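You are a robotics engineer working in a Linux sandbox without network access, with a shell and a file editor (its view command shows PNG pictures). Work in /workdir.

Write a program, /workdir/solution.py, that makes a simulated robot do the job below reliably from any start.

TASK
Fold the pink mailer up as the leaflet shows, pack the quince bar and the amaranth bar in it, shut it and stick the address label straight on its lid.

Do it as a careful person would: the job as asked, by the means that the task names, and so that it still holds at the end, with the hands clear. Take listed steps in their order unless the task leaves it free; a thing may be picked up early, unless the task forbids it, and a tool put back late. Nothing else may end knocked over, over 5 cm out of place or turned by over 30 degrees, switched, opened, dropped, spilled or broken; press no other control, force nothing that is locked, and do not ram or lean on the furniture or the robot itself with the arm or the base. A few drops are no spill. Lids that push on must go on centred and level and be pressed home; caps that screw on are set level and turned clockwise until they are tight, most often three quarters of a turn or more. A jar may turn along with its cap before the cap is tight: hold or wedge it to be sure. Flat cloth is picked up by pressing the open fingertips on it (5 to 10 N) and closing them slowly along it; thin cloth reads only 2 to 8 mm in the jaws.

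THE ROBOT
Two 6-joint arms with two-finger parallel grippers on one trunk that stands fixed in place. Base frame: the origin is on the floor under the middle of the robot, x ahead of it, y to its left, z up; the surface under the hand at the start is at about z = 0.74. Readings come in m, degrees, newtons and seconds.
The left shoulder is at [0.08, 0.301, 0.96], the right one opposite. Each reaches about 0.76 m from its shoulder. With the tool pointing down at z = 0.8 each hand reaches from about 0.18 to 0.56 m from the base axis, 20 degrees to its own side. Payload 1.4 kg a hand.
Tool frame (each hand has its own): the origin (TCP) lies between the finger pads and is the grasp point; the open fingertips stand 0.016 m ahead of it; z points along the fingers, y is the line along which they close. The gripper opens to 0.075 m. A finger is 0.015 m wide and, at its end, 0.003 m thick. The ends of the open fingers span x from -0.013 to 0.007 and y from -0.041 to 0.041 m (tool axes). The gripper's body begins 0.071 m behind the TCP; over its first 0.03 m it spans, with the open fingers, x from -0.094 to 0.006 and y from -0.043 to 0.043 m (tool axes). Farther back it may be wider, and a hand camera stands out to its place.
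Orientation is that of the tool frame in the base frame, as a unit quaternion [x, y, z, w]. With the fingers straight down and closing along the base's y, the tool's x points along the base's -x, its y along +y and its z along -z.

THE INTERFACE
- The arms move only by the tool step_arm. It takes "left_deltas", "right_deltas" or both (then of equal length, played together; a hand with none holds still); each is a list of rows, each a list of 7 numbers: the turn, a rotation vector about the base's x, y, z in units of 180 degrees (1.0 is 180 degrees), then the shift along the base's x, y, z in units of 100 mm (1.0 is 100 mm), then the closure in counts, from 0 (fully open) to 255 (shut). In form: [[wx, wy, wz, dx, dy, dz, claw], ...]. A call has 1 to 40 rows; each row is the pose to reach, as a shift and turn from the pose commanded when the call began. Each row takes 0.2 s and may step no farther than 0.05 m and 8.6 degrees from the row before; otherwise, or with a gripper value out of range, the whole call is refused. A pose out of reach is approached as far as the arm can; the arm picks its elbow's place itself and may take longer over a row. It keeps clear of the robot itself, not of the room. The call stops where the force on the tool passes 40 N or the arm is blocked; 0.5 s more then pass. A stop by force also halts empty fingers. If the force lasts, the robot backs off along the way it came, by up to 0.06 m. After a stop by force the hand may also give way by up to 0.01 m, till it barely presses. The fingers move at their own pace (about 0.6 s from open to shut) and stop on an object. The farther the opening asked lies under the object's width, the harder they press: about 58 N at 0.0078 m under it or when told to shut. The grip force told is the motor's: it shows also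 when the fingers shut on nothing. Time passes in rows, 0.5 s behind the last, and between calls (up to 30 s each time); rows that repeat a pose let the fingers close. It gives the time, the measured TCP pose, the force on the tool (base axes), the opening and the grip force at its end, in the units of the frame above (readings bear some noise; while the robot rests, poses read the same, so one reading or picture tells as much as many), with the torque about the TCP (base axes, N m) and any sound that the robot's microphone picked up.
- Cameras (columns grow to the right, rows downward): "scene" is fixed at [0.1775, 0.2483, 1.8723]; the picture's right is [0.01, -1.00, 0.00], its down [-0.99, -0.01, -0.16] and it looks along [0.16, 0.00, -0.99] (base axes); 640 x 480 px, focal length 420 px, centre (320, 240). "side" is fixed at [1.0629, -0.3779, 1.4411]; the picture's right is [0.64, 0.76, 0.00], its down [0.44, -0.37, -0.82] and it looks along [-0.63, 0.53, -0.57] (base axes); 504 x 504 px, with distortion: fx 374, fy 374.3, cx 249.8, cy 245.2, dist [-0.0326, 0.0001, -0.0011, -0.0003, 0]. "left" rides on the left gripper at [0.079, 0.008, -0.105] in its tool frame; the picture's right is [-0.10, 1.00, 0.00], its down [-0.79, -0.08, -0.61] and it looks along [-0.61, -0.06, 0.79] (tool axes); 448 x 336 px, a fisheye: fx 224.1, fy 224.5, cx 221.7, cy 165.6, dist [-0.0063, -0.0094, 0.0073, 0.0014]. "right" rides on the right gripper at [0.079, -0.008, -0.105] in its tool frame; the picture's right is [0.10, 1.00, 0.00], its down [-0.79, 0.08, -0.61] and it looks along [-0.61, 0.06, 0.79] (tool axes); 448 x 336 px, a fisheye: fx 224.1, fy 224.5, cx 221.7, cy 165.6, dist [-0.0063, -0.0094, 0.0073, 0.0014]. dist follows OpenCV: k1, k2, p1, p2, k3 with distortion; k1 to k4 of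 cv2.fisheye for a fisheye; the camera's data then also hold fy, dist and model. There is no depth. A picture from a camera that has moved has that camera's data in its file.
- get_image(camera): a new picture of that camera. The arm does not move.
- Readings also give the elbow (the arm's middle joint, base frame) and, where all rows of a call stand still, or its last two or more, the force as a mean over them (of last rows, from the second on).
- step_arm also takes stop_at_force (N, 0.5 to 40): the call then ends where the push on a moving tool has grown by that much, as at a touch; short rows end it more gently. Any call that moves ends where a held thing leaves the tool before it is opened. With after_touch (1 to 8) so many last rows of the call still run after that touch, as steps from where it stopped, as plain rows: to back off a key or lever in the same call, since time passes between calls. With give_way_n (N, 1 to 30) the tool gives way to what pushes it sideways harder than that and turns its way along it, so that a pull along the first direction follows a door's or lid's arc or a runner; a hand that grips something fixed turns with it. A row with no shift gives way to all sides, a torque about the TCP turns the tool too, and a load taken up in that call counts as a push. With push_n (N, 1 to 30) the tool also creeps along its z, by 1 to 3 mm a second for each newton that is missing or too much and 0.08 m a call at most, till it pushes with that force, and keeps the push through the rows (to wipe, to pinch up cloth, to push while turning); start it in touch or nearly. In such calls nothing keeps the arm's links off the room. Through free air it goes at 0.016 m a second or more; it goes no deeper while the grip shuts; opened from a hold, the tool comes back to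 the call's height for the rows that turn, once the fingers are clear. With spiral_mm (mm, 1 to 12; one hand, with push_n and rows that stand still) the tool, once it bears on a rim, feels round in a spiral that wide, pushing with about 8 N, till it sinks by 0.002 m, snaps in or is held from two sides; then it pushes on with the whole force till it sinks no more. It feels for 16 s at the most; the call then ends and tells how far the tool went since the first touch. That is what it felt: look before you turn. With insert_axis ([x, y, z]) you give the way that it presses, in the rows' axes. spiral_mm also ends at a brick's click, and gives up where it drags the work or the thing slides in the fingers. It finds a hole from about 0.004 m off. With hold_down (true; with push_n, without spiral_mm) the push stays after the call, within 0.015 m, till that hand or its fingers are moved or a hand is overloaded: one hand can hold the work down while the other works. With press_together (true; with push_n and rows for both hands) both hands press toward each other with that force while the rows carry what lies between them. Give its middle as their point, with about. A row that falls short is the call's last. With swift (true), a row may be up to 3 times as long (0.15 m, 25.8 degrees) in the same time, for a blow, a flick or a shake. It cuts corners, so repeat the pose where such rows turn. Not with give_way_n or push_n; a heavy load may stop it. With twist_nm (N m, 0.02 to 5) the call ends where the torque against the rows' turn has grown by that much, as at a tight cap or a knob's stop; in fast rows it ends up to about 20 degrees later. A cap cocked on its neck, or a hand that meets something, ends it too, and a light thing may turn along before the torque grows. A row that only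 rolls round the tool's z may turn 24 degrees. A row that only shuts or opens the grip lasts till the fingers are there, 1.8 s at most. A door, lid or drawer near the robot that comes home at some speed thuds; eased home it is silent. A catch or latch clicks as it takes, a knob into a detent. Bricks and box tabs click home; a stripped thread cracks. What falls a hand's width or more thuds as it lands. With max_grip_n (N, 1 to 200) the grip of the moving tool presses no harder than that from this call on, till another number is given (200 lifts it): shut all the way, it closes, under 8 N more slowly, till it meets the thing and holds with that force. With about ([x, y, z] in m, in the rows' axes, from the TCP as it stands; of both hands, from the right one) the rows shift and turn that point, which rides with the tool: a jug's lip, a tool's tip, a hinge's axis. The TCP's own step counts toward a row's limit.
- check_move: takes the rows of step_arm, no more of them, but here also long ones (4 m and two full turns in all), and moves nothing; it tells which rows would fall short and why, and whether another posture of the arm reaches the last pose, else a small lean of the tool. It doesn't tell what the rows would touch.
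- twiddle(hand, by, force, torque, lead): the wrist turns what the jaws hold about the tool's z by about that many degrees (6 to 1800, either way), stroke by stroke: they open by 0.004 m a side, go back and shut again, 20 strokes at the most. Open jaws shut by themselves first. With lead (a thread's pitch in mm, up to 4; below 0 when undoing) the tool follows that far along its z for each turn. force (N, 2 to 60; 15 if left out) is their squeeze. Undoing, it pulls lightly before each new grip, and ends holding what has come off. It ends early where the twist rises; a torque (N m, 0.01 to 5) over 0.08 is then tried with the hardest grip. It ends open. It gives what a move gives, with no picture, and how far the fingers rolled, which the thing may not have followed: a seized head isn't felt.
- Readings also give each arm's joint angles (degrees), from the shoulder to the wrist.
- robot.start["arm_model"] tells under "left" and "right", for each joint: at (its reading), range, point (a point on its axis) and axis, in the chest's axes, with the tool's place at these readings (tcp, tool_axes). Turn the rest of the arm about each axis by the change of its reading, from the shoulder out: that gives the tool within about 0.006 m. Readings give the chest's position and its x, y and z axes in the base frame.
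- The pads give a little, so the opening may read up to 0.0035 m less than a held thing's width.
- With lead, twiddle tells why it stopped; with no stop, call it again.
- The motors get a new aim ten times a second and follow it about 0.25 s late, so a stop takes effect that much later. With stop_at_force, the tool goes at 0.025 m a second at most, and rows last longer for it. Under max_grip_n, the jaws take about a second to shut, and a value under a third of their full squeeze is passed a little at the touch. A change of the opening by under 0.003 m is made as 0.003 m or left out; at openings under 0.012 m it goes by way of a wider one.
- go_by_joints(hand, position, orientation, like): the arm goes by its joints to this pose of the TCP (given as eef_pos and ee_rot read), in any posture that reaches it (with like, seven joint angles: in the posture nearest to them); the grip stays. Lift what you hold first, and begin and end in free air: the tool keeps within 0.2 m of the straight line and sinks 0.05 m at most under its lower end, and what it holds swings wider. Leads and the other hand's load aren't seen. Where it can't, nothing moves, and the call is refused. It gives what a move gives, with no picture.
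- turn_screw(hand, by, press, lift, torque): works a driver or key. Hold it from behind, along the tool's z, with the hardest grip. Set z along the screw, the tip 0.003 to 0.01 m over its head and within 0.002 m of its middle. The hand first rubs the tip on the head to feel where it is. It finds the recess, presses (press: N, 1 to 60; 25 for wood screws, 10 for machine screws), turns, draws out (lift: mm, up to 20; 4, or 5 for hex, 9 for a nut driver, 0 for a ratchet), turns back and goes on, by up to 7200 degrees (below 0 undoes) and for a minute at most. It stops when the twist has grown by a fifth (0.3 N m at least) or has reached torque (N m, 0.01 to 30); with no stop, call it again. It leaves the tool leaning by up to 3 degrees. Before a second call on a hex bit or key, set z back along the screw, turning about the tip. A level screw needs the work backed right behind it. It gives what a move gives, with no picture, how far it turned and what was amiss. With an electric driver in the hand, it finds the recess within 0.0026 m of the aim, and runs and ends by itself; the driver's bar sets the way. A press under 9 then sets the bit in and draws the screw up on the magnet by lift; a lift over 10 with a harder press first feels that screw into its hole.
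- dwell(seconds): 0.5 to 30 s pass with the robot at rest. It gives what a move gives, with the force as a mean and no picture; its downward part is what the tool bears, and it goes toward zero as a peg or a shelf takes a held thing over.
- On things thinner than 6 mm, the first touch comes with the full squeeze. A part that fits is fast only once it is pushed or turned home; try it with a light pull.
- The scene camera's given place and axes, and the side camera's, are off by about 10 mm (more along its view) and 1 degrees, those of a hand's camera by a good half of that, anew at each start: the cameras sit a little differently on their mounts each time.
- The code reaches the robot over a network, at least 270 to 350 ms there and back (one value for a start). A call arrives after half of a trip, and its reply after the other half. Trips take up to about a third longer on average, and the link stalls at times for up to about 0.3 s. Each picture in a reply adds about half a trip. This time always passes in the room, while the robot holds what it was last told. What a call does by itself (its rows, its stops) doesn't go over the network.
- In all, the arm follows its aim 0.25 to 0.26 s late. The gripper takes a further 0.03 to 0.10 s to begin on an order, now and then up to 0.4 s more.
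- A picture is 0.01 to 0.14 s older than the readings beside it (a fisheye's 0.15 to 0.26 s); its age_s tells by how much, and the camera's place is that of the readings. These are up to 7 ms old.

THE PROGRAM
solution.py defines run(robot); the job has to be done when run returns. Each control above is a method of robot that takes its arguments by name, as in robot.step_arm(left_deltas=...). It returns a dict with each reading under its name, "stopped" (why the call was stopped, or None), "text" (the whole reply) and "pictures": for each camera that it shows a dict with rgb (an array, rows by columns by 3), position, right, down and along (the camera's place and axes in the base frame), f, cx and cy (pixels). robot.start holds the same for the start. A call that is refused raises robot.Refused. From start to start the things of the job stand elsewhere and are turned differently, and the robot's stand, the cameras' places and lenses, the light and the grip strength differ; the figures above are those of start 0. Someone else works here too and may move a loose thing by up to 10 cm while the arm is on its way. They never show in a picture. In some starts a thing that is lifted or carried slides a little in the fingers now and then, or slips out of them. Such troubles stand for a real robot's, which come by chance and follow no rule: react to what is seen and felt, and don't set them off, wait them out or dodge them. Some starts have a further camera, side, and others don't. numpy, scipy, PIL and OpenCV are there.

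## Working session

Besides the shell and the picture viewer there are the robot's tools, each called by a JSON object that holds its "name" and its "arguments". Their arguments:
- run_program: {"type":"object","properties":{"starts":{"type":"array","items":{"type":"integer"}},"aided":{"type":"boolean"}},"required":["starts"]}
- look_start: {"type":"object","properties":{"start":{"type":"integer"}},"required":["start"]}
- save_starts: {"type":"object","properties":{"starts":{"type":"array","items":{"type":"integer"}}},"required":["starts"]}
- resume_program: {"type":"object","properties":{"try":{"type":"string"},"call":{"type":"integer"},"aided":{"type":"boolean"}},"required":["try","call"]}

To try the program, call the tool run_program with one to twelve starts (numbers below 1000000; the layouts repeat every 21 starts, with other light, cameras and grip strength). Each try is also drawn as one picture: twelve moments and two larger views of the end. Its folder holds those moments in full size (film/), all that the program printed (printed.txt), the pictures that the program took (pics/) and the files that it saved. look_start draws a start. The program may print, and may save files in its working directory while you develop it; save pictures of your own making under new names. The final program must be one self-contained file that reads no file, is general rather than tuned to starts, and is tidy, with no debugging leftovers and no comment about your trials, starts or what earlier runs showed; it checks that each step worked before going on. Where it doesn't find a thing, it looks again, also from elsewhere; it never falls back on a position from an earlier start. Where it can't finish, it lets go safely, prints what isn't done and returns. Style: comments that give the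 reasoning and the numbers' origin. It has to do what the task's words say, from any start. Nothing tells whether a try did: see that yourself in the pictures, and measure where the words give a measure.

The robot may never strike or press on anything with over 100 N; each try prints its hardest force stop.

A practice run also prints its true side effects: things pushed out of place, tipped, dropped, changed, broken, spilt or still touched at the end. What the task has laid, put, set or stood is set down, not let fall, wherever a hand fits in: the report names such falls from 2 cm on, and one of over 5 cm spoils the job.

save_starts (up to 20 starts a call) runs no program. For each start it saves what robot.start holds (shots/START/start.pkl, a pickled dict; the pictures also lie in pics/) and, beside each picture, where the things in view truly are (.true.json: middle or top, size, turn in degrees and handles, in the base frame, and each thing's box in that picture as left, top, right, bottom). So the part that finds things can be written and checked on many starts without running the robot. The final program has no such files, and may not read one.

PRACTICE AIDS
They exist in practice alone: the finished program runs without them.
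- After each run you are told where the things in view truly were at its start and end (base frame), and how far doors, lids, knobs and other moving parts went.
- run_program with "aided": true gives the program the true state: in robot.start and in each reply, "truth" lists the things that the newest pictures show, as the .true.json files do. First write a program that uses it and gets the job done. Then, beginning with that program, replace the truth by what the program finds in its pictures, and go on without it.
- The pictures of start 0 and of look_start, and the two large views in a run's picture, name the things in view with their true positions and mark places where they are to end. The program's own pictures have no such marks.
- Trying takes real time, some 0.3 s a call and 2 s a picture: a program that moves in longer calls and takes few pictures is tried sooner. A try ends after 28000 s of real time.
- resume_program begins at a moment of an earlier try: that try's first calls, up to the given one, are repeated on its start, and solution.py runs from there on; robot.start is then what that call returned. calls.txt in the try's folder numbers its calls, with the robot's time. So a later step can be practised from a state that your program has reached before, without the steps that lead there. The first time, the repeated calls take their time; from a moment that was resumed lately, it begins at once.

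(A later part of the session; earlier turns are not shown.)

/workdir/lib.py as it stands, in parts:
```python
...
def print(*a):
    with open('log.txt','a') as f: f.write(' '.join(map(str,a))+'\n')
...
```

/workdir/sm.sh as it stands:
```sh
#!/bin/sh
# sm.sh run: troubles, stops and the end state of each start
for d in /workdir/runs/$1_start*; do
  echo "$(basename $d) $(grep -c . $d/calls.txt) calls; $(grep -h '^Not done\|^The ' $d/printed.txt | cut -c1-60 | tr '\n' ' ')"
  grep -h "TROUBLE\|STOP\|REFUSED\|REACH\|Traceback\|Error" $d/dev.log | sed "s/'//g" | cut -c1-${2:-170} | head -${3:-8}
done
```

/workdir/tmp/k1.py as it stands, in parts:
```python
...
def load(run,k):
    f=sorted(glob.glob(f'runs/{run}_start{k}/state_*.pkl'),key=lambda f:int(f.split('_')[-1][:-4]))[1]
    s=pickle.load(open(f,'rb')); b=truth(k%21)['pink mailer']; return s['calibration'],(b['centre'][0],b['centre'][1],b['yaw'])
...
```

```bash
cd /workdir; ./sm.sh 108; grep -v 'park\|settle\|back_off\|calibrate:' runs/108_start32/dev.log | cut -c1-150 | head -20; echo; grep -A400 '== raise the front' runs/108_start41/dev.log | grep 'look {' | cut -c1-150 | head -5; echo;  grep -A400 '== stick' runs/108_start21/dev.log | grep -v 'press_label\|park' | cut -c1-150 | head -60
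```

```text
108_start21 491 calls; The mailer is folded, packed, shut and labelled. 
   TROUBLE the label is not on the lid [] 1835
108_start22 522 calls; The mailer is folded, packed, shut and labelled. 
267 716s seat_side:1491<fold_side L[-85,-6,25]w9f15 STOP stopped in row 6 (left hand): the force on the tool changed by as much as was asked; the commanded pose now lies 
108_start25 538 calls; The mailer is folded, packed, shut and labelled. 
   TROUBLE the jaws have not closed on the amaranth bar [] 1074
108_start26 455 calls; The mailer is folded, packed, shut and labelled. 
251 692s seat_side:1491<fold_side L[-88,-6,26]w9f13 STOP stopped in row 6 (left hand): the force on the tool changed by as much as was asked; the commanded pose now lies 
108_start32 61 calls; Not done: set the bars aside; bring the blank within reach;  
   TROUBLE a bar lies out of reach [] 1049
   TROUBLE a bar lies out of reach [] 1049
   TROUBLE a bar lies out of reach [] 1049
   TROUBLE a bar lies out of reach [] 1049
108_start37 483 calls; The mailer is folded, packed, shut and labelled. 
   TROUBLE the jaws have not closed on the quince bar [] 1074
108_start38 473 calls; The mailer is folded, packed, shut and labelled. 
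108_start41 328 calls; Not done: raise the front wall; fold the ears; fold the left 
   TROUBLE the front wall does not stand [] 1351
   TROUBLE the front wall does not stand [] 1351
   TROUBLE the front wall does not stand [] 1351
   TROUBLE the front wall does not stand [] 1351
== find the blank (call 0)
2 4s search:871<find_blank scene 
   found the blank [506.0, 52.0, 158.0, 99.0]
   calibrated [522.7, 68.8, 158.7] true (520, 67, 158) views 11
29 59s search:871<find_label scene 
   found the label [464.0, -368.0, -13.0, 98.0]
== set the bars aside (call 29)
30 59s search:871<find_bar scene 
   found the quince bar [481.0, 250.0, -10.0, 96.0]
31 59s search:871<find_bar scene 
   found the amaranth bar [793.0, 639.0, -61.0, 77.0]
32 59s search:871<find_bar scene 
   found the amaranth bar [794.0, 638.0, -61.0, 77.0]
   TROUBLE a bar lies out of reach [] 1049
   BACK OFF
38 69s search:871<find_bar scene 
   found the quince bar [481.0, 250.0, -10.0, 96.0]
39 69s search:871<find_bar scene 
   found the amaranth bar [794.0, 639.0, -61.0, 79.0]
40 69s search:871<find_bar scene 

   look {'x': 377, 'y': 75, 'yaw': -3, 'front': 59, 'back': 85} true (372, 71, -4) {'front': 24, 'back': 86}
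   look {'x': 378, 'y': 76, 'yaw': -3, 'front': -2, 'back': 72} true (372, 72, -3) {'front': 86, 'back': 74}
   look {'x': 378, 'y': 76, 'yaw': -3, 'front': -3, 'back': 72} true (372, 72, -3) {'front': 87, 'back': 74}
   look {'x': 378, 'y': 76, 'yaw': -3, 'front': -4, 'back': 72} true (372, 72, -3) {'front': 87, 'back': 74}
   look {'x': 378, 'y': 76, 'yaw': -3, 'front': -4, 'back': 72} true (372, 72, -3) {'front': 87, 'back': 74}

== stick the label on (call 394)
395 1158s look:890<stick_label scene 
   look {'x': 392, 'y': 71, 'yaw': -82} true (407, 69, -82) {}
396 1158s search:871<find_label scene 
   found the label [401.0, -242.0, 2.0, 96.0]
397 1166s peel_label:1764<stick_label R[274,-65,140]w52f1 
398 1166s peel_label:1765<stick_label right 
399 1168s peel_label:1778<stick_label R[311,-64,87]w75f3 
400 1170s peel_label:1779<stick_label R[314,-42,87]w75f3 
401 1174s peel_label:1783<stick_label R[310,-65,79]w0f1 label=(425,-250,816,-90,'tilt1')
402 1175s peel_label:1785<stick_label R[310,-65,79]w0f1 
403 1180s peel_label:1787<stick_label R[306,-98,199]w0f2 
404 1180s peel_label:1788<stick_label right 
405 1187s lay_label:1805<stick_label L[-109,63,158]w0f7 R[17,-9,162]w0f2 
406 1188s lay_label:1807<stick_label R[17,-10,130]w0f2 
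407 1192s lay_label:1808<stick_label R[17,-23,82]w0f1 
408 1194s lay_label:1810<stick_label L[8,33,91]w0f8 
411 1201s lay_label:1812<stick_label R[17,-54,83]w14f3 
412 1203s lay_label:1814<stick_label R[150,-61,150]w14f4 
421 1223s lay_label:1817<stick_label L[-109,-1,171]w0f7 LI=88
423 1229s look:890<stick_label scene 
   look {'x': 392, 'y': 71, 'yaw': -82} true (407, 69, -82) {}
424 1229s search:871<find_label scene 
   found the label [409.0, -243.0, 5.0, 81.0]
425 1237s peel_label:1764<stick_label R[280,-60,140]w52f2 
426 1237s peel_label:1765<stick_label right 
427 1240s peel_label:1778<stick_label R[316,-60,88]w75f2 
428 1242s peel_label:1779<stick_label R[318,-39,88]w75f2 
429 1245s peel_label:1783<stick_label R[314,-58,80]w0f4 label=(425,-250,815,-90)
430 1246s peel_label:1785<stick_label R[314,-58,80]w0f4 
431 1251s peel_label:1787<stick_label R[311,-93,198]w0f1 
432 1251s peel_label:1788<stick_label right 
433 1258s lay_label:1805<stick_label L[-110,66,159]w0f6 R[17,-10,163]w0f3 
434 1260s lay_label:1807<stick_label R[16,-10,133]w0f2 
435 1263s lay_label:1808<stick_label R[17,-25,83]w0f0 
436 1266s lay_label:1810<stick_label L[6,32,94]w0f7 
439 1272s lay_label:1812<stick_label R[18,-55,81]w14f3 
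440 1275s lay_label:1814<stick_label R[151,-58,150]w14f4 
449 1294s lay_label:1817<stick_label L[-109,0,168]w0f2 
451 1300s look:890<stick_label scene 
   look {'x': 392, 'y': 71, 'yaw': -83} true (407, 69, -82) {}
452 1300s search:871<find_label scene 
   found the label [409.0, -243.0, 5.0, 82.0]
453 1308s peel_label:1764<stick_label R[277,-58,139]w52f4 
454 1308s peel_label:1765<stick_label right 
455 1310s peel_label:1764<stick_label R[276,-60,140]w52f4 
456 1310s peel_label:1765<stick_label right 
457 1313s peel_label:1778<stick_label R[315,-59,88]w75f4 
458 1314s peel_label:1779<stick_label R[317,-36,87]w75f3 
459 1318s peel_label:1783<stick_label R[316,-55,83]w1f11 label=(426,-250,818,-90)
460 1319s peel_label:1785<stick_label R[316,-55,83]w1f12 
461 1324s peel_label:1787<stick_label R[310,-91,199]w0f2 label=(379,-247,909,-89,'tilt49')
462 1324s peel_label:1788<stick_label right 
463 1331s lay_label:1805<stick_label L[-111,66,161]w0f7 R[17,-10,164]w0f2 label=(420,56,873,-83,'tilt50')
464 1332s lay_label:1807<stick_label R[16,-9,131]w0f2 label=(420,56,840,-83,'tilt49')
465 1336s lay_label:1808<stick_label R[17,-21,88]w0f4 box=(409,70,-82) quince=(409,68,753,-82) amaranth=(410,66,772,-82) label=(419,54,817,-83,'tilt4'
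466 1338s lay_label:1810<stick_label L[8,35,92]w0f5 
469 1345s lay_label:1812<stick_label R[17,-54,81]w14f3 label=(415,53,809,-84,'tilt3')
470 1348s lay_label:1814<stick_label R[150,-61,150]w14f3 
479 1367s lay_label:1817<stick_label L[-111,2,170]w0f5 
```

```bash
cd /workdir; cat src/c_vision.py; cat tmp/hp.py; ls runs/108_start21/pics | tail -22
```

```text
# ------------------------------------------------------------------------------------------ vision

BARS = {'quince bar': (20, 'red', 'cream'), 'amaranth bar': (18, 'tan', 'blue')}    # height, ends, band
FEEDER_TOP = TABLE + 0.075
Found = namedtuple('Found', 'x y yaw score')


class Picture:
    """A camera's picture with its lens, its pose and a mask for each colour that matters."""

    def __init__(self, data):
        self.lens = data
        axes = np.column_stack([data['right'], data['down'], data['along']])
        self.pose = self.told = np.array(data['position'], float), Rotation.from_matrix(axes).as_matrix()
        self.reading = self.basis = self.mount = None       # a hand camera's link to its arm
        self.rgb = cv2.GaussianBlur(data['rgb'].astype(np.float32), (0, 0), 0.7)
        # The table is the white balance: its green is scaled to one fixed colour in every picture.
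        red, blue, _ = self.chroma()
        table = (red < -0.03) & (blue < -0.03)
        if table.sum() > 3000:
            self.rgb *= np.float32([72, 97, 72]) / np.median(self.rgb[table], axis=0)
        red, blue, light = self.chroma()
        green = (red < -0.03) & (blue < -0.015)
        self.colour = {
            'green': green,
            'pink': (red > 0.045) & (red < 0.24) & (blue > -0.03) & (light > 170),
            'floor': (red > 0.1) & (blue < -0.035),
            'red': (red > 0.17) & (blue < -0.035),
            'tan': (red > 0.01) & (red < 0.16) & (blue < -0.085),
            'blue': (red < -0.02) & (blue > 0.012),
            'cream': (abs(red - 0.025) < 0.05) & (abs(blue + 0.045) < 0.045) & (light > 330),
            'white': (abs(red - 0.005) < 0.04) & (abs(blue + 0.02) < 0.04) & (light > 380),
            'dark': ~green & (abs(red) < 0.05) & (light < 300)}
        # The black gripper fills a hand camera's picture from row 130 down, and tells nothing.
        self.shown = np.ones(green.shape, np.float32)
        if data.get('model') == 'fisheye':
            self.shown[130:] = ~self.colour['dark'][130:]

    def chroma(self):
        light = self.rgb.sum(2) + 30
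        return (self.rgb[..., 0] - self.rgb[..., 1]) / light, (self.rgb[..., 2] - self.rgb[..., 1]) / light, light

    def any_of(self, *colours):
        return np.any([self.colour[name] for name in colours], axis=0).astype(np.float32) * self.shown

    def only(self, *colours):
        """Evidence for a thing of these colours: 1 where they show, -1 where anything else does."""
        return 2 * self.any_of(*colours) - self.shown

    def project(self, points, pose=None):
        place, axes = pose or self.pose
        x, y, z = np.moveaxis((points - place) @ axes, -1, 0)
        if self.lens.get('model') == 'fisheye':
            radius = np.hypot(x, y) + 1e-12
            angle = np.arctan2(radius, z)
            scale = angle * np.polyval([*self.lens['dist'][::-1], 1], np.minimum(angle, 1.4) ** 2) / radius
        else:
            scale = 1 / np.maximum(z, 1e-3)
        return np.stack([self.lens['f'] * x * scale + self.lens['cx'],
                         self.lens.get('fy', self.lens['f']) * y * scale + self.lens['cy']], -1)

    def on_plane(self, image, plane, cells, step):
        """The image as it lies on the plane z = 0 of a pose, `cells` steps to each side of its origin."""
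        line = np.arange(-cells, cells + 1) * step
        points = plane[0] + line[None, :, None] * plane[1][:, 0] + line[:, None, None] * plane[1][:, 1]
        pixels = self.project(points).astype(np.float32)
        return cv2.remap(image, pixels[..., 0], pixels[..., 1], cv2.INTER_LINEAR)

    def match(self, layers, plane, reach, yaws, step):
        """Slides and turns a thing over a plane to where it covers the most evidence.

        Each layer is an evidence image and the polygons of the thing that should cover it. Gives the
        shift and turn in the plane, and the mean evidence there.
        """
        eye = compose(inverse(plane), self.pose)[0]

        def shadow(points, yaw):
            points = points @ rotation(Z * yaw).T
            return (eye + (points - eye) * (eye[2] / np.maximum(eye[2] - points[:, 2:], 0.02)))[:, :2] / step

        corners = np.concatenate([polygon for _, polygons in layers for polygon in polygons])
        half = int(max(abs(shadow(corners, yaw)).max() for yaw in yaws)) + 2
        slack = round(reach / step)
        views = [self.on_plane(image, plane, half + slack, step) for image, _ in layers]
        best = Found(0, 0, 0, -np.inf)
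        for yaw in yaws:
            means = []
            for view, (_, polygons) in zip(views, layers):
                mask = np.zeros((2 * half + 1,) * 2, np.uint8)
                for polygon in polygons:
                    outline = np.round((shadow(polygon, yaw) + half) * 8).astype(np.int32)
                    cv2.fillPoly(mask, [outline if len(outline) > 8 else cv2.convexHull(outline)], 1, shift=3)
                means.append(cv2.matchTemplate(view, np.float32(mask / mask.sum()), cv2.TM_CCORR))
            # The worst layer counts most, so that a wide patch of one colour does not pass for the thing.
            _, score, _, (column, row) = cv2.minMaxLoc(0.6 * np.mean(means, 0) + 0.4 * np.min(means, 0))
            if score > best.score:
                best = Found((column - slack) * step, (row - slack) * step, yaw, score)
        return best

    def find(self, layers, height, near, reach, turn, step=0.003):
        """A level thing within `reach` and `turn` of near = (x, y, yaw): first coarsely, then finely."""
        x, y, yaw = near[:3]
        for reach, yaws, step in ((reach, span(-turn, turn, 5), step), (3 * step, span(-5, 5, 0.7), step / 3)):
            found = self.match(layers, standing(x, y, 0, height), reach, yaw + yaws, step)
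            x, y, yaw = x + found.x, y + found.y, found.yaw
        return Found(x, y, wrap(yaw), found.score)

    def find_table(self):
        """The table's corners in mm: the rectangle round the wide green patches, which leaves out its legs."""
        view = np.uint8(self.on_plane(self.any_of('green'), standing(0.5, 0, 0), 200, 0.004) > 0.5)
        view = cv2.morphologyEx(view, cv2.MORPH_OPEN, np.ones((15, 15), np.uint8))
        if not view.any():
            raise Trouble('the table is not in view')
        return np.float32(cv2.boxPoints(cv2.minAreaRect(cv2.findNonZero(view))) * 4 + (-300, -800))

    def mind_table(self, corners):
        """Card in the shade is as brown as the floor; but in front of the table, no floor can show."""
        rim = np.concatenate([np.linspace(a, b, 40) for a, b in zip(corners, np.roll(corners, -1, 0))]) / 1000
        pixels = self.project(np.c_[rim, np.full(len(rim), TABLE)])
        table = cv2.fillPoly(np.zeros(self.shown.shape, np.uint8), [np.int32(pixels)], 1) > 0
        red, blue, light = self.chroma()
        self.colour['pink'] |= table & (red > 0.045) & (blue > -0.06) & (light > 110)
        self.colour['floor'] &= ~self.colour['pink']

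    def find_mailer(self, state, reach, turn):
        polygons = [polygon - Z * TABLE for polygon in faces({**state, 'x': 0, 'y': 0, 'yaw': 0})]
        evidence = self.any_of('pink') - self.any_of('green', 'floor')
        return self.find([(evidence, polygons)], TABLE, [state[key] for key in PLACE], reach, turn, 0.006)

    def find_bar(self, name, near, reach, floor=0):
        """A bar (85 x 46 mm with a 54 mm paper band) that lies `floor` mm over the table."""
        height, ends, band = BARS[name]
        layers = [(self.shown - 2 * self.any_of('green', 'pink'), [block((-42.5, 42.5), (-23, 23), (-height, 0))]),
                  (self.only(ends), [block((s * 28, s * 42), (-22, 22)) for s in (-1, 1)]),
                  (self.any_of(band) * 1.3 - self.any_of(ends, 'green', 'pink'), [block((-26, 26), (-22, 22))])]
        return self.find(layers, TABLE + (floor + height) / 1000, (*near[:2], 0), reach, 90)

    def find_label(self, near, reach, turn):
        """The label (80 x 56 mm) on its black feeder; its yaw points from its free end into the feeder."""
        feeder = [block((-8, 100), (s * 32, s * 56)) for s in (-1, 1)] + [block((44, 100), (-32, 32))]
        layers = [(self.only('white', 'cream'), [block((-40, 40), (-28, 28))]), (self.only('dark'), feeder)]
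        return self.find(layers, FEEDER_TOP, near, reach, turn)

    def find_stuck_label(self, near):
        """The label on the lid, by the pink that shows round it."""
        around = [block((-40, 40), (s * 31, s * 40)) for s in (-1, 1)]
        layers = [(self.only('white', 'cream'), [block((-40, 40), (-28, 28))]), (self.only('pink'), around)]
        return self.find(layers, TABLE + LID_TOP / 1000, near, 0.04, 45)

    def cover(self, state, pose=None):
        """The mask of the mailer as this picture would show it, at twice the picture's size."""
        mask = np.zeros(np.multiply(self.shown.shape, 2), np.uint8)
        for polygon in faces(state):
            pixels = np.clip(self.project(polygon, pose), -2000, 2000) * 2 + 0.5
            cv2.fillPoly(mask, [np.round(pixels * 8).astype(np.int32)], 1, shift=3)
        return mask

    def misfit(self, state):
        """The area where picture and state disagree, as a share of the pink area that they agree on."""
        mask = self.cover(state)[::2, ::2]
        around = cv2.dilate(mask, np.ones((51, 51), np.uint8)) - mask
        pink = self.any_of('pink')
        return ((self.any_of('green', 'floor') * mask).sum() + (pink * around).sum()) / ((pink * mask).sum() + 1)

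    def outline(self, state, pose):
        """The points of the panels' rims that have the table behind them, with their pixels and normals."""
        mask = self.cover(state, pose)
        size = np.array(self.shown.shape[::-1])
        parts = []
        for name, (origin, axes) in panel_poses(state).items():
            def pixels_of(local):
                return self.project(local @ axes.T + origin, pose)

            points, directions = RIMS[name]
            pixels = pixels_of(points)
            normals = (pixels_of(points + directions * 1e-3) - pixels)[:, ::-1] * (1, -1)
            normals /= np.linalg.norm(normals, axis=1, keepdims=True) + 1e-9
            outward = pixels_of(points + np.cross(directions, Z) * 1e-3) - pixels
            normals *= np.sign((outward * normals).sum(1))[:, None]
            # Of the card's two faces, the one that shows farther out makes the outline.
            face = np.sign(((pixels_of(points + Z * 1e-3) - pixels) * normals).sum(1))
            points = points + face[:, None] * Z * CARD / 2000
            pixels = pixels_of(points)
            free = np.all((pixels > 3) & (pixels < size - 4), axis=1)
            for distance in (1.5, 4):
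                column, row = np.clip(np.round((pixels + normals * distance) * 2 + 0.5), 0, 2 * size - 1).T
                free &= mask[row.astype(int), column.astype(int)] == 0
            parts.append((np.full(free.sum(), name), points[free], pixels[free], normals[free]))
        return [np.concatenate(column) for column in zip(*parts)]

    def edges(self, state, pose, reach):
        """Pairs the outline with the nearest pink edges, within `reach` pixels along its normals.

        Gives a function that tells, for another state and camera pose, how far each pair lies apart.
        """
        names, points, pixels, normals = self.outline(state, pose)
        if not len(names):
            raise Trouble('the mailer is out of view')
        steps = np.arange(-reach - 5, reach + 5.01, 0.5)
        lines = (pixels[:, None] + steps[None, :, None] * normals[:, None]).astype(np.float32)
        pink, bare, rgb = (cv2.remap(image, lines[..., 0], lines[..., 1], cv2.INTER_LINEAR)
                           for image in (self.any_of('pink'), self.any_of('green', 'floor'), self.rgb))
        pink, bare, k = pink > 0.5, bare > 0.5, np.arange(10, len(steps) - 10)
        edge = pink[:, k - 4] & pink[:, k] & ~pink[:, k + 1] & ~pink[:, k + 5] & (bare[:, k + 4] | bare[:, k + 6])
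        nearest, seen = k[np.where(edge, abs(steps[k]), np.inf).argmin(1)], edge.any(1)
        # Within 3 pixels of that change, the share of the inner colour gives the edge to a fraction.
        window = rgb[np.arange(len(lines))[:, None], nearest[:, None] + np.arange(-6, 7)]
        window = window - window[:, -1:]
        share = (window * window[:, :1]).sum(2) / ((window[:, :1] ** 2).sum(2) + 1e-6)
        targets = pixels + normals * (steps[nearest] - 3.25 + np.clip(share, 0, 1).sum(1) / 2)[:, None]
        names, points, targets, normals = names[seen], points[seen], targets[seen], normals[seen]
        groups = {name: names == name for name in set(names)}

        def distances(state, pose):
            poses, world = panel_poses(state), np.empty_like(points)
            for name, rows in groups.items():
                world[rows] = points[rows] @ poses[name][1].T + poses[name][0]
            return ((self.project(world, pose) - targets) * normals).sum(1)

        return distances


def fit_mailer(pictures, state, free, reaches=(12, 8, 5, 3, 3)):
    """Fits the entries `free` of a state to the outline in these pictures, by ever nearer edges."""
    units = np.array([1e-3 if key in ('x', 'y') else 1 for key in free])
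    x = first = np.array([state.get(key, 0) for key in free]) / units

    def state_at(x):
        return {**state, **dict(zip(free, x * units))}

    for reach in reaches:
        fits = [(picture.edges(state_at(x), picture.pose, reach), picture.pose) for picture in pictures]
        # The pull toward the first guess is weak; it holds only what the pictures do not show.
        x, _ = least_squares(lambda x: np.concatenate(
            [distances(state_at(x), pose) for distances, pose in fits] + [(x - first) * reach / 150]), x, reach / 6, 2)
    return state_at(x)


def fit_camera(picture, state):
    """The camera's pose by the flat blank's outline, and its covariance; None without a clear fit."""
    x, doubt = np.zeros(6), np.array([15, 15, 15, 4, 4, 4])
    for reach in (18, 12, 8, 5, 3, 3):
        distances = picture.edges(state, nudged(picture.pose, x), reach)
        x, information = least_squares(
            lambda x: np.r_[distances(state, nudged(picture.pose, x)), x / doubt * reach / 6], x, reach / 6, 2)
    misfit = abs(distances(state, nudged(picture.pose, x)))
    if len(misfit) < 50 or np.median(misfit) > 0.7:
        return None
    return nudged(picture.pose, x), np.linalg.inv(information) * 0.8 ** 2


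def find_fingertips(pictures, guesses):
    """The pixel of each open finger's end: the top of what stays dark in all of a hand's pictures."""
    brightest = np.max([picture.lens['rgb'].max(2) for picture in pictures], 0).astype(np.float32)
    found = []
    for left, top in guesses.astype(int) - 22:
        window = cv2.resize(brightest[top:top + 60, left:left + 45], None, fx=4, fy=4)
        dark = window < (np.percentile(window, 4) + np.median(window[:120])) / 2
        _, patches, sizes, _ = cv2.connectedComponentsWithStats(dark.astype(np.uint8))
        finger = 1 + np.argmax(sizes[1:, cv2.CC_STAT_AREA])
        row = sizes[finger, cv2.CC_STAT_TOP]
        columns = np.nonzero(patches[row + 8] == finger)[0]
        found.append((left + (columns.mean() + 0.5) / 4 - 0.5, top + row / 4 - 0.5))
    return np.array(found)


import glob,cv2,numpy as np,sys
F=[f for f in sorted(glob.glob(f'/workdir/runs/{sys.argv[1]}/pics/*.png')) if 'scene' not in f and 'side' not in f and '/000' not in f]
F=[F[int(i)] for i in sys.argv[2:]] if sys.argv[2:] else F[:4]
cv2.imwrite('/workdir/tmp/o.png',np.hstack([cv2.resize(cv2.imread(f)[:230,40:-40],None,fx=.85,fy=.85) for f in F]))
470_right.json
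470_right.png
476_right.json
476_right.png
496_scene.json
496_scene.png
497_scene.json
497_scene.png
499_right.json
499_right.png
501_right.json
501_right.png
507_right.json
507_right.png
532_scene.json
532_scene.png
533_scene.json
533_scene.png
535_scene.json
535_scene.png
536_right.json
536_right.png
```

```bash
cd /workdir; ls runs/108_start21/pics | grep png | tail -20 | tr '\n' ' '; echo; ls runs/108_start32/pics | grep png | tail -3;  ls runs/108_start41/pics | grep png | tail -2; python - <<'E'
import cv2,glob,numpy as np
a=cv2.imread(sorted(glob.glob('runs/108_start32/pics/*scene.png'))[-1]); b=cv2.imread(sorted(glob.glob('runs/108_start41/pics/*scene.png'))[-1])
cv2.imwrite('tmp/o.png',np.hstack([a[:330,:420],cv2.resize(b[135:300,180:390],None,fx=2,fy=2)]))
E
```

```text
414_right.png 435_scene.png 436_right.png 438_scene.png 439_scene.png 441_right.png 447_right.png 467_scene.png 468_scene.png 470_right.png 476_right.png 496_scene.png 497_scene.png 499_right.png 501_right.png 507_right.png 532_scene.png 533_scene.png 535_scene.png 536_right.png 
065_scene.png
066_scene.png
067_scene.png
343_scene.png
352_scene.png
```

View /workdir/tmp/o.png

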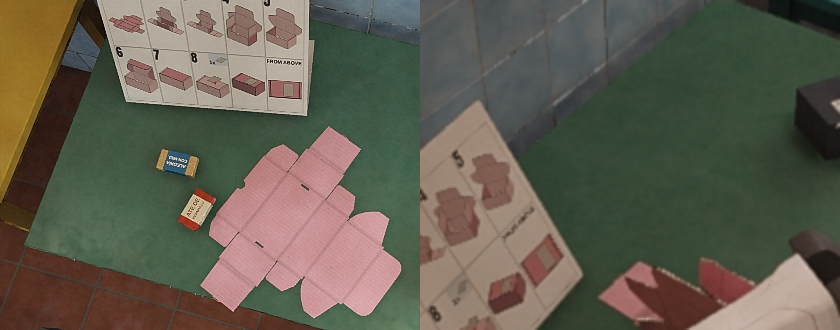

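```bash
cd /workdir; ls shots | wc -l; python - <<'E'
import json,glob,numpy as np
for f in sorted(glob.glob('shots/*/pics/000_scene.json'),key=lambda f:int(f.split('/')[1]))+sorted(glob.glob('runs/108*/pics/000_scene.json')):
    d=json.load(open(f)); print(f.split('/')[1],np.round(d['position'],2),np.round(d['along'],2),round(d['f']),d.get('model',''),end=' | ')
E
```

```text
21
0 [0.18 0.25 1.87] [ 0.16  0.   -0.99] 420  | 1 [0.65 0.21 1.89] [-0.23 -0.07 -0.97] 401  | 2 [0.08 0.02 1.81] [ 0.33  0.01 -0.94] 565  | 3 [ 0.59 -0.02  1.84] [-0.19 -0.01 -0.98] 525  | 4 [ 0.21 -0.26  1.76] [ 0.13  0.29 -0.95] 427  | 5 [0.58 0.15 1.92] [-0.16 -0.13 -0.98] 395  | 6 [0.05 0.07 2.17] [ 0.26 -0.04 -0.97] 659  | 7 [ 0.52 -0.04  1.9 ] [-0.06  0.08 -1.  ] 531  | 8 [ 0.16 -0.05  1.85] [ 0.23  0.11 -0.97] 405  | 9 [0.06 0.03 2.2 ] [ 0.25  0.01 -0.97] 659  | 10 [0.14 0.38 2.14] [ 0.16 -0.22 -0.96] 633  | 11 [ 0.15 -0.    2.23] [ 0.2   0.06 -0.98] 659  | 12 [0.19 0.05 1.89] [ 0.24  0.16 -0.96] 515  | 13 [ 0.23 -0.21  1.83] [ 0.17  0.18 -0.97] 367  | 14 [0.05 0.23 2.19] [ 0.24 -0.06 -0.97] 659  | 15 [-0.03  0.33  2.14] [ 0.31 -0.14 -0.94] 659  | 16 [0.17 0.01 1.84] [ 0.28 -0.06 -0.96] 460  | 17 [ 0.34 -0.03  1.87] [ 0.18 -0.02 -0.98] 501  | 18 [-0.08  0.02  2.18] [ 0.35 -0.02 -0.94] 659  | 19 [ 0.2  -0.06  1.85] [ 0.33  0.14 -0.93] 568  | 20 [ 0.19 -0.15  1.87] [ 0.18  0.15 -0.97] 438  | 108_start21 [0.58 0.14 1.89] [-0.22  0.08 -0.97] 480  | 108_start22 [0.24 0.09 1.9 ] [ 0.14 -0.02 -0.99] 464  | 108_start25 [0.23 0.33 1.77] [ 0.22 -0.19 -0.96] 354  | 108_start26 [0.24 0.3  1.84] [ 0.24 -0.23 -0.94] 498  | 108_start32 [ 0.27 -0.1   1.86] [ 0.18  0.05 -0.98] 516  | 108_start37 [0.37 0.3  1.8 ] [ 0.21 -0.31 -0.93] 466  | 108_start38 [0.21 0.01 2.2 ] [ 0.23 -0.04 -0.97] 659  | 108_start41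 [-0.26  1.12  2.08] [ 0.41 -0.61 -0.68] 659  | 
```

View /workdir/runs/108_start41/pics/343_scene.png

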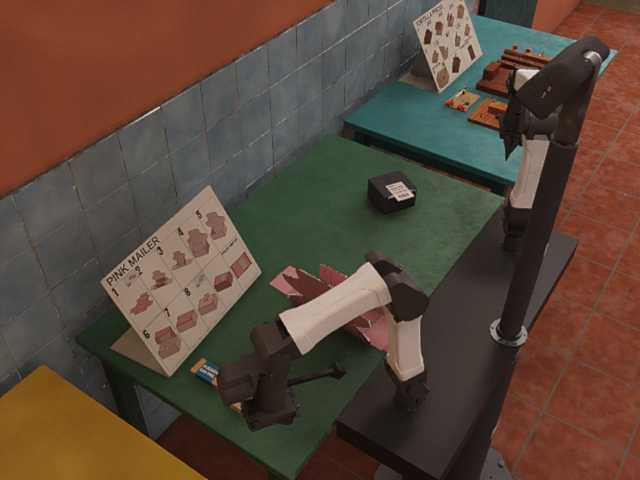

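{"name": "save_starts", "arguments": {"starts": [41,42,43,44,45,46,47,48,49,50,51,52,53,54,55,56,57,58,59,60]}}

```text
shots/41: start.pkl, pics/000_scene.true.json, pics/000_right.true.json, pics/000_left.true.json, pics/000_side.true.json
shots/42: start.pkl, pics/000_scene.true.json, pics/000_right.true.json, pics/000_left.true.json, pics/000_side.true.json
shots/43: start.pkl, pics/000_scene.true.json, pics/000_right.true.json, pics/000_left.true.json, pics/000_side.true.json
shots/44: start.pkl, pics/000_scene.true.json, pics/000_right.true.json, pics/000_left.true.json, pics/000_side.true.json
shots/45: start.pkl, pics/000_scene.true.json, pics/000_right.true.json, pics/000_left.true.json, pics/000_side.true.json
shots/46: start.pkl, pics/000_scene.true.json, pics/000_right.true.json, pics/000_left.true.json, pics/000_side.true.json
shots/47: start.pkl, pics/000_scene.true.json, pics/000_right.true.json, pics/000_left.true.json, pics/000_side.true.json
shots/48: start.pkl, pics/000_scene.true.json, pics/000_right.true.json, pics/000_left.true.json, pics/000_side.true.json
shots/49: start.pkl, pics/000_scene.true.json, pics/000_right.true.json, pics/000_left.true.json, pics/000_side.true.json
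shots/50: start.pkl, pics/000_scene.true.json, pics/000_right.true.json, pics/000_left.true.json, pics/000_side.true.json
shots/51: start.pkl, pics/000_scene.true.json, pics/000_right.true.json, pics/000_left.true.json, pics/000_side.true.json
shots/52: start.pkl, pics/000_scene.true.json, pics/000_right.true.json, pics/000_left.true.json, pics/000_side.true.json
shots/53: start.pkl, pics/000_scene.true.json, pics/000_right.true.json, pics/000_left.true.json, pics/000_side.true.json
shots/54: start.pkl, pics/000_scene.true.json, pics/000_right.true.json, pics/000_left.true.json, pics/000_side.true.json
shots/55: start.pkl, pics/000_scene.true.json, pics/000_right.true.json, pics/000_left.true.json, pics/000_side.true.json
shots/56: start.pkl, pics/000_scene.true.json, pics/000_right.true.json, pics/000_left.true.json, pics/000_side.true.json
shots/57: start.pkl, pics/000_scene.true.json, pics/000_right.true.json, pics/000_left.true.json, pics/000_side.true.json
shots/58: start.pkl, pics/000_scene.true.json, pics/000_right.true.json, pics/000_left.true.json, pics/000_side.true.json
shots/59: start.pkl, pics/000_scene.true.json, pics/000_right.true.json, pics/000_left.true.json, pics/000_side.true.json
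shots/60: start.pkl, pics/000_scene.true.json, pics/000_right.true.json, pics/000_left.true.json, pics/000_side.true.json
```

{"name": "save_starts", "arguments": {"starts": [61,62,63,64,65,66,67,68,69,70,71,72,73,74,75,76,77,78,79,80]}}

```text
shots/61: start.pkl, pics/000_scene.true.json, pics/000_right.true.json, pics/000_left.true.json, pics/000_side.true.json
shots/62: start.pkl, pics/000_scene.true.json, pics/000_right.true.json, pics/000_left.true.json, pics/000_side.true.json
shots/63: start.pkl, pics/000_scene.true.json, pics/000_right.true.json, pics/000_left.true.json, pics/000_side.true.json
shots/64: start.pkl, pics/000_scene.true.json, pics/000_right.true.json, pics/000_left.true.json, pics/000_side.true.json
shots/65: start.pkl, pics/000_scene.true.json, pics/000_right.true.json, pics/000_left.true.json, pics/000_side.true.json
shots/66: start.pkl, pics/000_scene.true.json, pics/000_right.true.json, pics/000_left.true.json, pics/000_side.true.json
shots/67: start.pkl, pics/000_scene.true.json, pics/000_right.true.json, pics/000_left.true.json, pics/000_side.true.json
shots/68: start.pkl, pics/000_scene.true.json, pics/000_right.true.json, pics/000_left.true.json, pics/000_side.true.json
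shots/69: start.pkl, pics/000_scene.true.json, pics/000_right.true.json, pics/000_left.true.json, pics/000_side.true.json
shots/70: start.pkl, pics/000_scene.true.json, pics/000_right.true.json, pics/000_left.true.json, pics/000_side.true.json
shots/71: start.pkl, pics/000_scene.true.json, pics/000_right.true.json, pics/000_left.true.json, pics/000_side.true.json
shots/72: start.pkl, pics/000_scene.true.json, pics/000_right.true.json, pics/000_left.true.json, pics/000_side.true.json
shots/73: start.pkl, pics/000_scene.true.json, pics/000_right.true.json, pics/000_left.true.json, pics/000_side.true.json
shots/74: start.pkl, pics/000_scene.true.json, pics/000_right.true.json, pics/000_left.true.json, pics/000_side.true.json
shots/75: start.pkl, pics/000_scene.true.json, pics/000_right.true.json, pics/000_left.true.json, pics/000_side.true.json
shots/76: start.pkl, pics/000_scene.true.json, pics/000_right.true.json, pics/000_left.true.json, pics/000_side.true.json
shots/77: start.pkl, pics/000_scene.true.json, pics/000_right.true.json, pics/000_left.true.json, pics/000_side.true.json
shots/78: start.pkl, pics/000_scene.true.json, pics/000_right.true.json, pics/000_left.true.json, pics/000_side.true.json
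shots/79: start.pkl, pics/000_scene.true.json, pics/000_right.true.json, pics/000_left.true.json, pics/000_side.true.json
shots/80: start.pkl, pics/000_scene.true.json, pics/000_right.true.json, pics/000_left.true.json, pics/000_side.true.json
```

{"name": "save_starts", "arguments": {"starts": [81,82,83,84,85,86,87,88,89,90,91,92,93,94,95,96,97,98,99,32]}}

```text
shots/81: start.pkl, pics/000_scene.true.json, pics/000_right.true.json, pics/000_left.true.json, pics/000_side.true.json
shots/82: start.pkl, pics/000_scene.true.json, pics/000_right.true.json, pics/000_left.true.json, pics/000_side.true.json
shots/83: start.pkl, pics/000_scene.true.json, pics/000_right.true.json, pics/000_left.true.json, pics/000_side.true.json
shots/84: start.pkl, pics/000_scene.true.json, pics/000_right.true.json, pics/000_left.true.json, pics/000_side.true.json
shots/85: start.pkl, pics/000_scene.true.json, pics/000_right.true.json, pics/000_left.true.json, pics/000_side.true.json
shots/86: start.pkl, pics/000_scene.true.json, pics/000_right.true.json, pics/000_left.true.json, pics/000_side.true.json
shots/87: start.pkl, pics/000_scene.true.json, pics/000_right.true.json, pics/000_left.true.json, pics/000_side.true.json
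shots/88: start.pkl, pics/000_scene.true.json, pics/000_right.true.json, pics/000_left.true.json, pics/000_side.true.json
shots/89: start.pkl, pics/000_scene.true.json, pics/000_right.true.json, pics/000_left.true.json, pics/000_side.true.json
shots/90: start.pkl, pics/000_scene.true.json, pics/000_right.true.json, pics/000_left.true.json, pics/000_side.true.json
shots/91: start.pkl, pics/000_scene.true.json, pics/000_right.true.json, pics/000_left.true.json, pics/000_side.true.json
shots/92: start.pkl, pics/000_scene.true.json, pics/000_right.true.json, pics/000_left.true.json, pics/000_side.true.json
shots/93: start.pkl, pics/000_scene.true.json, pics/000_right.true.json, pics/000_left.true.json, pics/000_side.true.json
shots/94: start.pkl, pics/000_scene.true.json, pics/000_right.true.json, pics/000_left.true.json, pics/000_side.true.json
shots/95: start.pkl, pics/000_scene.true.json, pics/000_right.true.json, pics/000_left.true.json, pics/000_side.true.json
shots/96: start.pkl, pics/000_scene.true.json, pics/000_right.true.json, pics/000_left.true.json, pics/000_side.true.json
shots/97: start.pkl, pics/000_scene.true.json, pics/000_right.true.json, pics/000_left.true.json, pics/000_side.true.json
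shots/98: start.pkl, pics/000_scene.true.json, pics/000_right.true.json, pics/000_left.true.json, pics/000_side.true.json
shots/99: start.pkl, pics/000_scene.true.json, pics/000_right.true.json, pics/000_left.true.json, pics/000_side.true.json
shots/32: start.pkl, pics/000_scene.true.json, pics/000_right.true.json, pics/000_left.true.json, pics/000_side.true.json
```

```bash
cd /workdir; python - <<'E'
import json,glob,numpy as np,os
for k in sorted(map(int,os.listdir('shots'))):
    if k<21: continue
    d=json.load(open(f'shots/{k}/pics/000_scene.json')); p=np.array(d['position'])
    tilt=np.degrees(np.arccos(-d['along'][2]))
    print(f"{k}:{p[0]:.2f},{p[1]:.2f},{p[2]:.2f} t{tilt:.0f}{'' if os.path.exists(f'shots/{k}/pics/000_side.json') else ' noside'}",end=' | ')
E
```

```text
32:0.27,-0.10,1.86 t11 | 41:-0.26,1.12,2.08 t48 | 42:0.57,0.11,1.89 t14 | 43:0.01,0.15,2.18 t18 | 44:0.21,0.04,1.85 t12 | 45:0.20,-0.14,1.82 t14 | 46:0.20,-0.22,1.80 t18 | 47:0.24,0.16,1.82 t16 | 48:-0.07,0.16,2.12 t21 | 49:0.58,0.22,2.23 t12 | 50:0.66,-0.13,1.85 t20 | 51:0.03,0.09,2.19 t15 | 52:0.67,0.30,1.78 t19 | 53:0.35,-0.35,1.79 t19 | 54:0.18,0.36,1.87 t14 | 55:0.23,-0.17,1.84 t14 | 56:0.05,-0.05,1.85 t21 | 57:0.13,-0.70,1.43 t52 | 58:0.82,0.01,1.80 t19 | 59:0.30,-0.22,1.84 t13 | 60:0.25,0.09,1.90 t12 | 61:0.13,-0.03,1.84 t22 | 62:0.53,-0.03,2.22 t8 | 63:0.60,0.02,1.88 t17 | 64:0.12,0.06,1.85 t20 | 65:0.23,0.02,1.85 t13 | 66:0.02,-0.25,2.12 t20 | 67:0.22,0.26,1.80 t18 | 68:0.51,-0.03,1.89 t5 | 69:0.09,0.04,2.19 t16 | 70:0.82,0.29,2.15 t21 | 71:0.26,0.21,1.87 t12 | 72:0.17,0.01,1.86 t12 | 73:0.23,0.34,1.80 t14 | 74:0.54,0.08,1.89 t8 | 75:0.71,0.12,1.84 t21 | 76:0.77,0.01,1.83 t17 | 77:0.27,0.23,1.88 t12 | 78:0.44,0.05,1.87 t6 | 79:0.20,0.23,1.78 t22 | 80:0.34,0.28,1.83 t19 | 81:0.23,0.16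,1.89 t8 | 82:0.58,-0.03,1.89 t11 | 83:0.18,0.00,1.88 t10 | 84:0.18,0.30,1.87 t13 | 85:0.54,-0.14,1.92 t10 | 86:0.21,-0.00,1.89 t11 | 87:0.87,-0.23,2.11 t23 | 88:0.22,0.19,1.80 t11 | 89:0.22,0.23,1.89 t15 | 90:0.09,-0.15,2.17 t16 | 91:0.12,0.19,1.86 t17 | 92:0.12,0.04,2.21 t13 | 93:0.18,0.12,1.86 t11 | 94:0.05,0.09,1.79 t20 | 95:0.57,0.14,1.89 t10 | 96:0.52,0.17,1.89 t4 | 97:0.27,-0.06,1.86 t12 | 98:0.03,-0.25,2.14 t21 | 99:0.01,0.13,1.81 t23 | 
```

```bash
cd /workdir; python - <<'E'
import json,glob,numpy as np,os,cv2
for k in (41,57,42,43,44,45,46):
    d=json.load(open(f'shots/{k}/pics/000_side.json')); print(k,np.round(d['position'],2),np.round(d['along'],2),round(d['f']))
print([k for k in range(21) if not os.path.exists(f'shots/{k}/pics/000_side.json')])
cv2.imwrite('tmp/o.png',cv2.imread('shots/57/pics/000_scene.png'))
E
```

```text
41 [0.   0.63 1.57] [ 0.43 -0.55 -0.72] 440
57 [1.12 0.17 1.48] [-0.78 -0.04 -0.63] 394
42 [0.04 1.25 1.6 ] [ 0.36 -0.72 -0.59] 653
43 [1.06 0.6  1.49] [-0.58 -0.44 -0.68] 453
44 [ 1.03 -0.3   1.51] [-0.64  0.39 -0.66] 377
45 [0.34 0.73 1.48] [ 0.08 -0.74 -0.67] 397
46 [ 0.89 -0.27  1.63] [-0.51  0.29 -0.81] 392
[]
```

View /workdir/tmp/o.png

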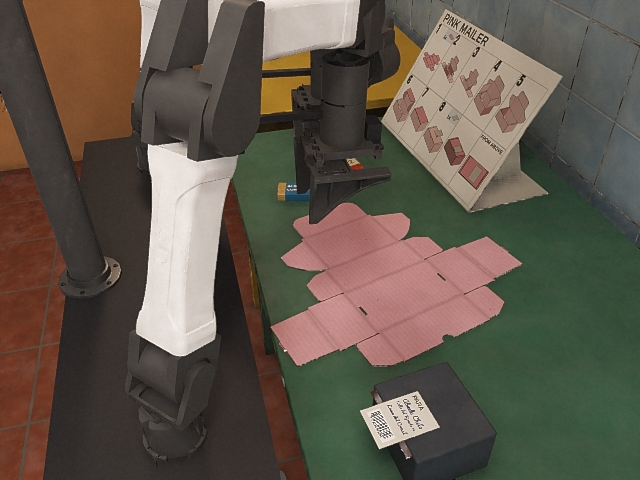

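```bash
cd /workdir; python - <<'E'
import cv2,numpy as np
F=[f'runs/108_start21/pics/{k}_right.png' for k in (441,470,499)]
cv2.imwrite('tmp/o.png',np.hstack([cv2.resize(cv2.imread(f)[20:200,130:330],None,fx=1.6,fy=1.6) for f in F]))
E
grep -h -A7 'peel_label:1764' runs/108_start{37,38,22,25,26}/dev.log | grep -E ':17(79|83)' | cut -c1-120;  grep -h 'label=' runs/108_start{37,38,22,25,26}/dev.log | grep calib | head -0; for s in 37 38 22 25 26; do grep -o -m1 'label=([-0-9,]*)' runs/108_start$s/dev.log; done
```

```text
455 1293s peel_label:1779<stick_label R[515,47,90]w75f4 
456 1296s peel_label:1783<stick_label R[509,32,86]w0f4 label=(534,-431,824,-102)
445 1269s peel_label:1779<stick_label R[479,-35,91]w75f4 
446 1273s peel_label:1783<stick_label R[480,-50,87]w0f4 label=(462,-402,823,-80)
447 1254s peel_label:1779<stick_label R[448,-229,87]w75f1 
448 1257s peel_label:1783<stick_label R[449,-245,85]w0f4 label=(473,-411,823,-58)
484 1421s peel_label:1779<stick_label R[381,-188,90]w75f1 
485 1425s peel_label:1783<stick_label R[381,-205,85]w0f4 label=(481,-338,824,-62)
427 1234s peel_label:1779<stick_label R[456,-101,82]w75f3 
428 1237s peel_label:1783<stick_label R[450,-113,86]w1f7 label=(405,-392,825,-105)
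label=(531,-430,815,-102)
label=(460,-402,815,-80)
label=(471,-412,815,-58)
label=(480,-339,815,-63)
label=(401,-391,815,-105)
```

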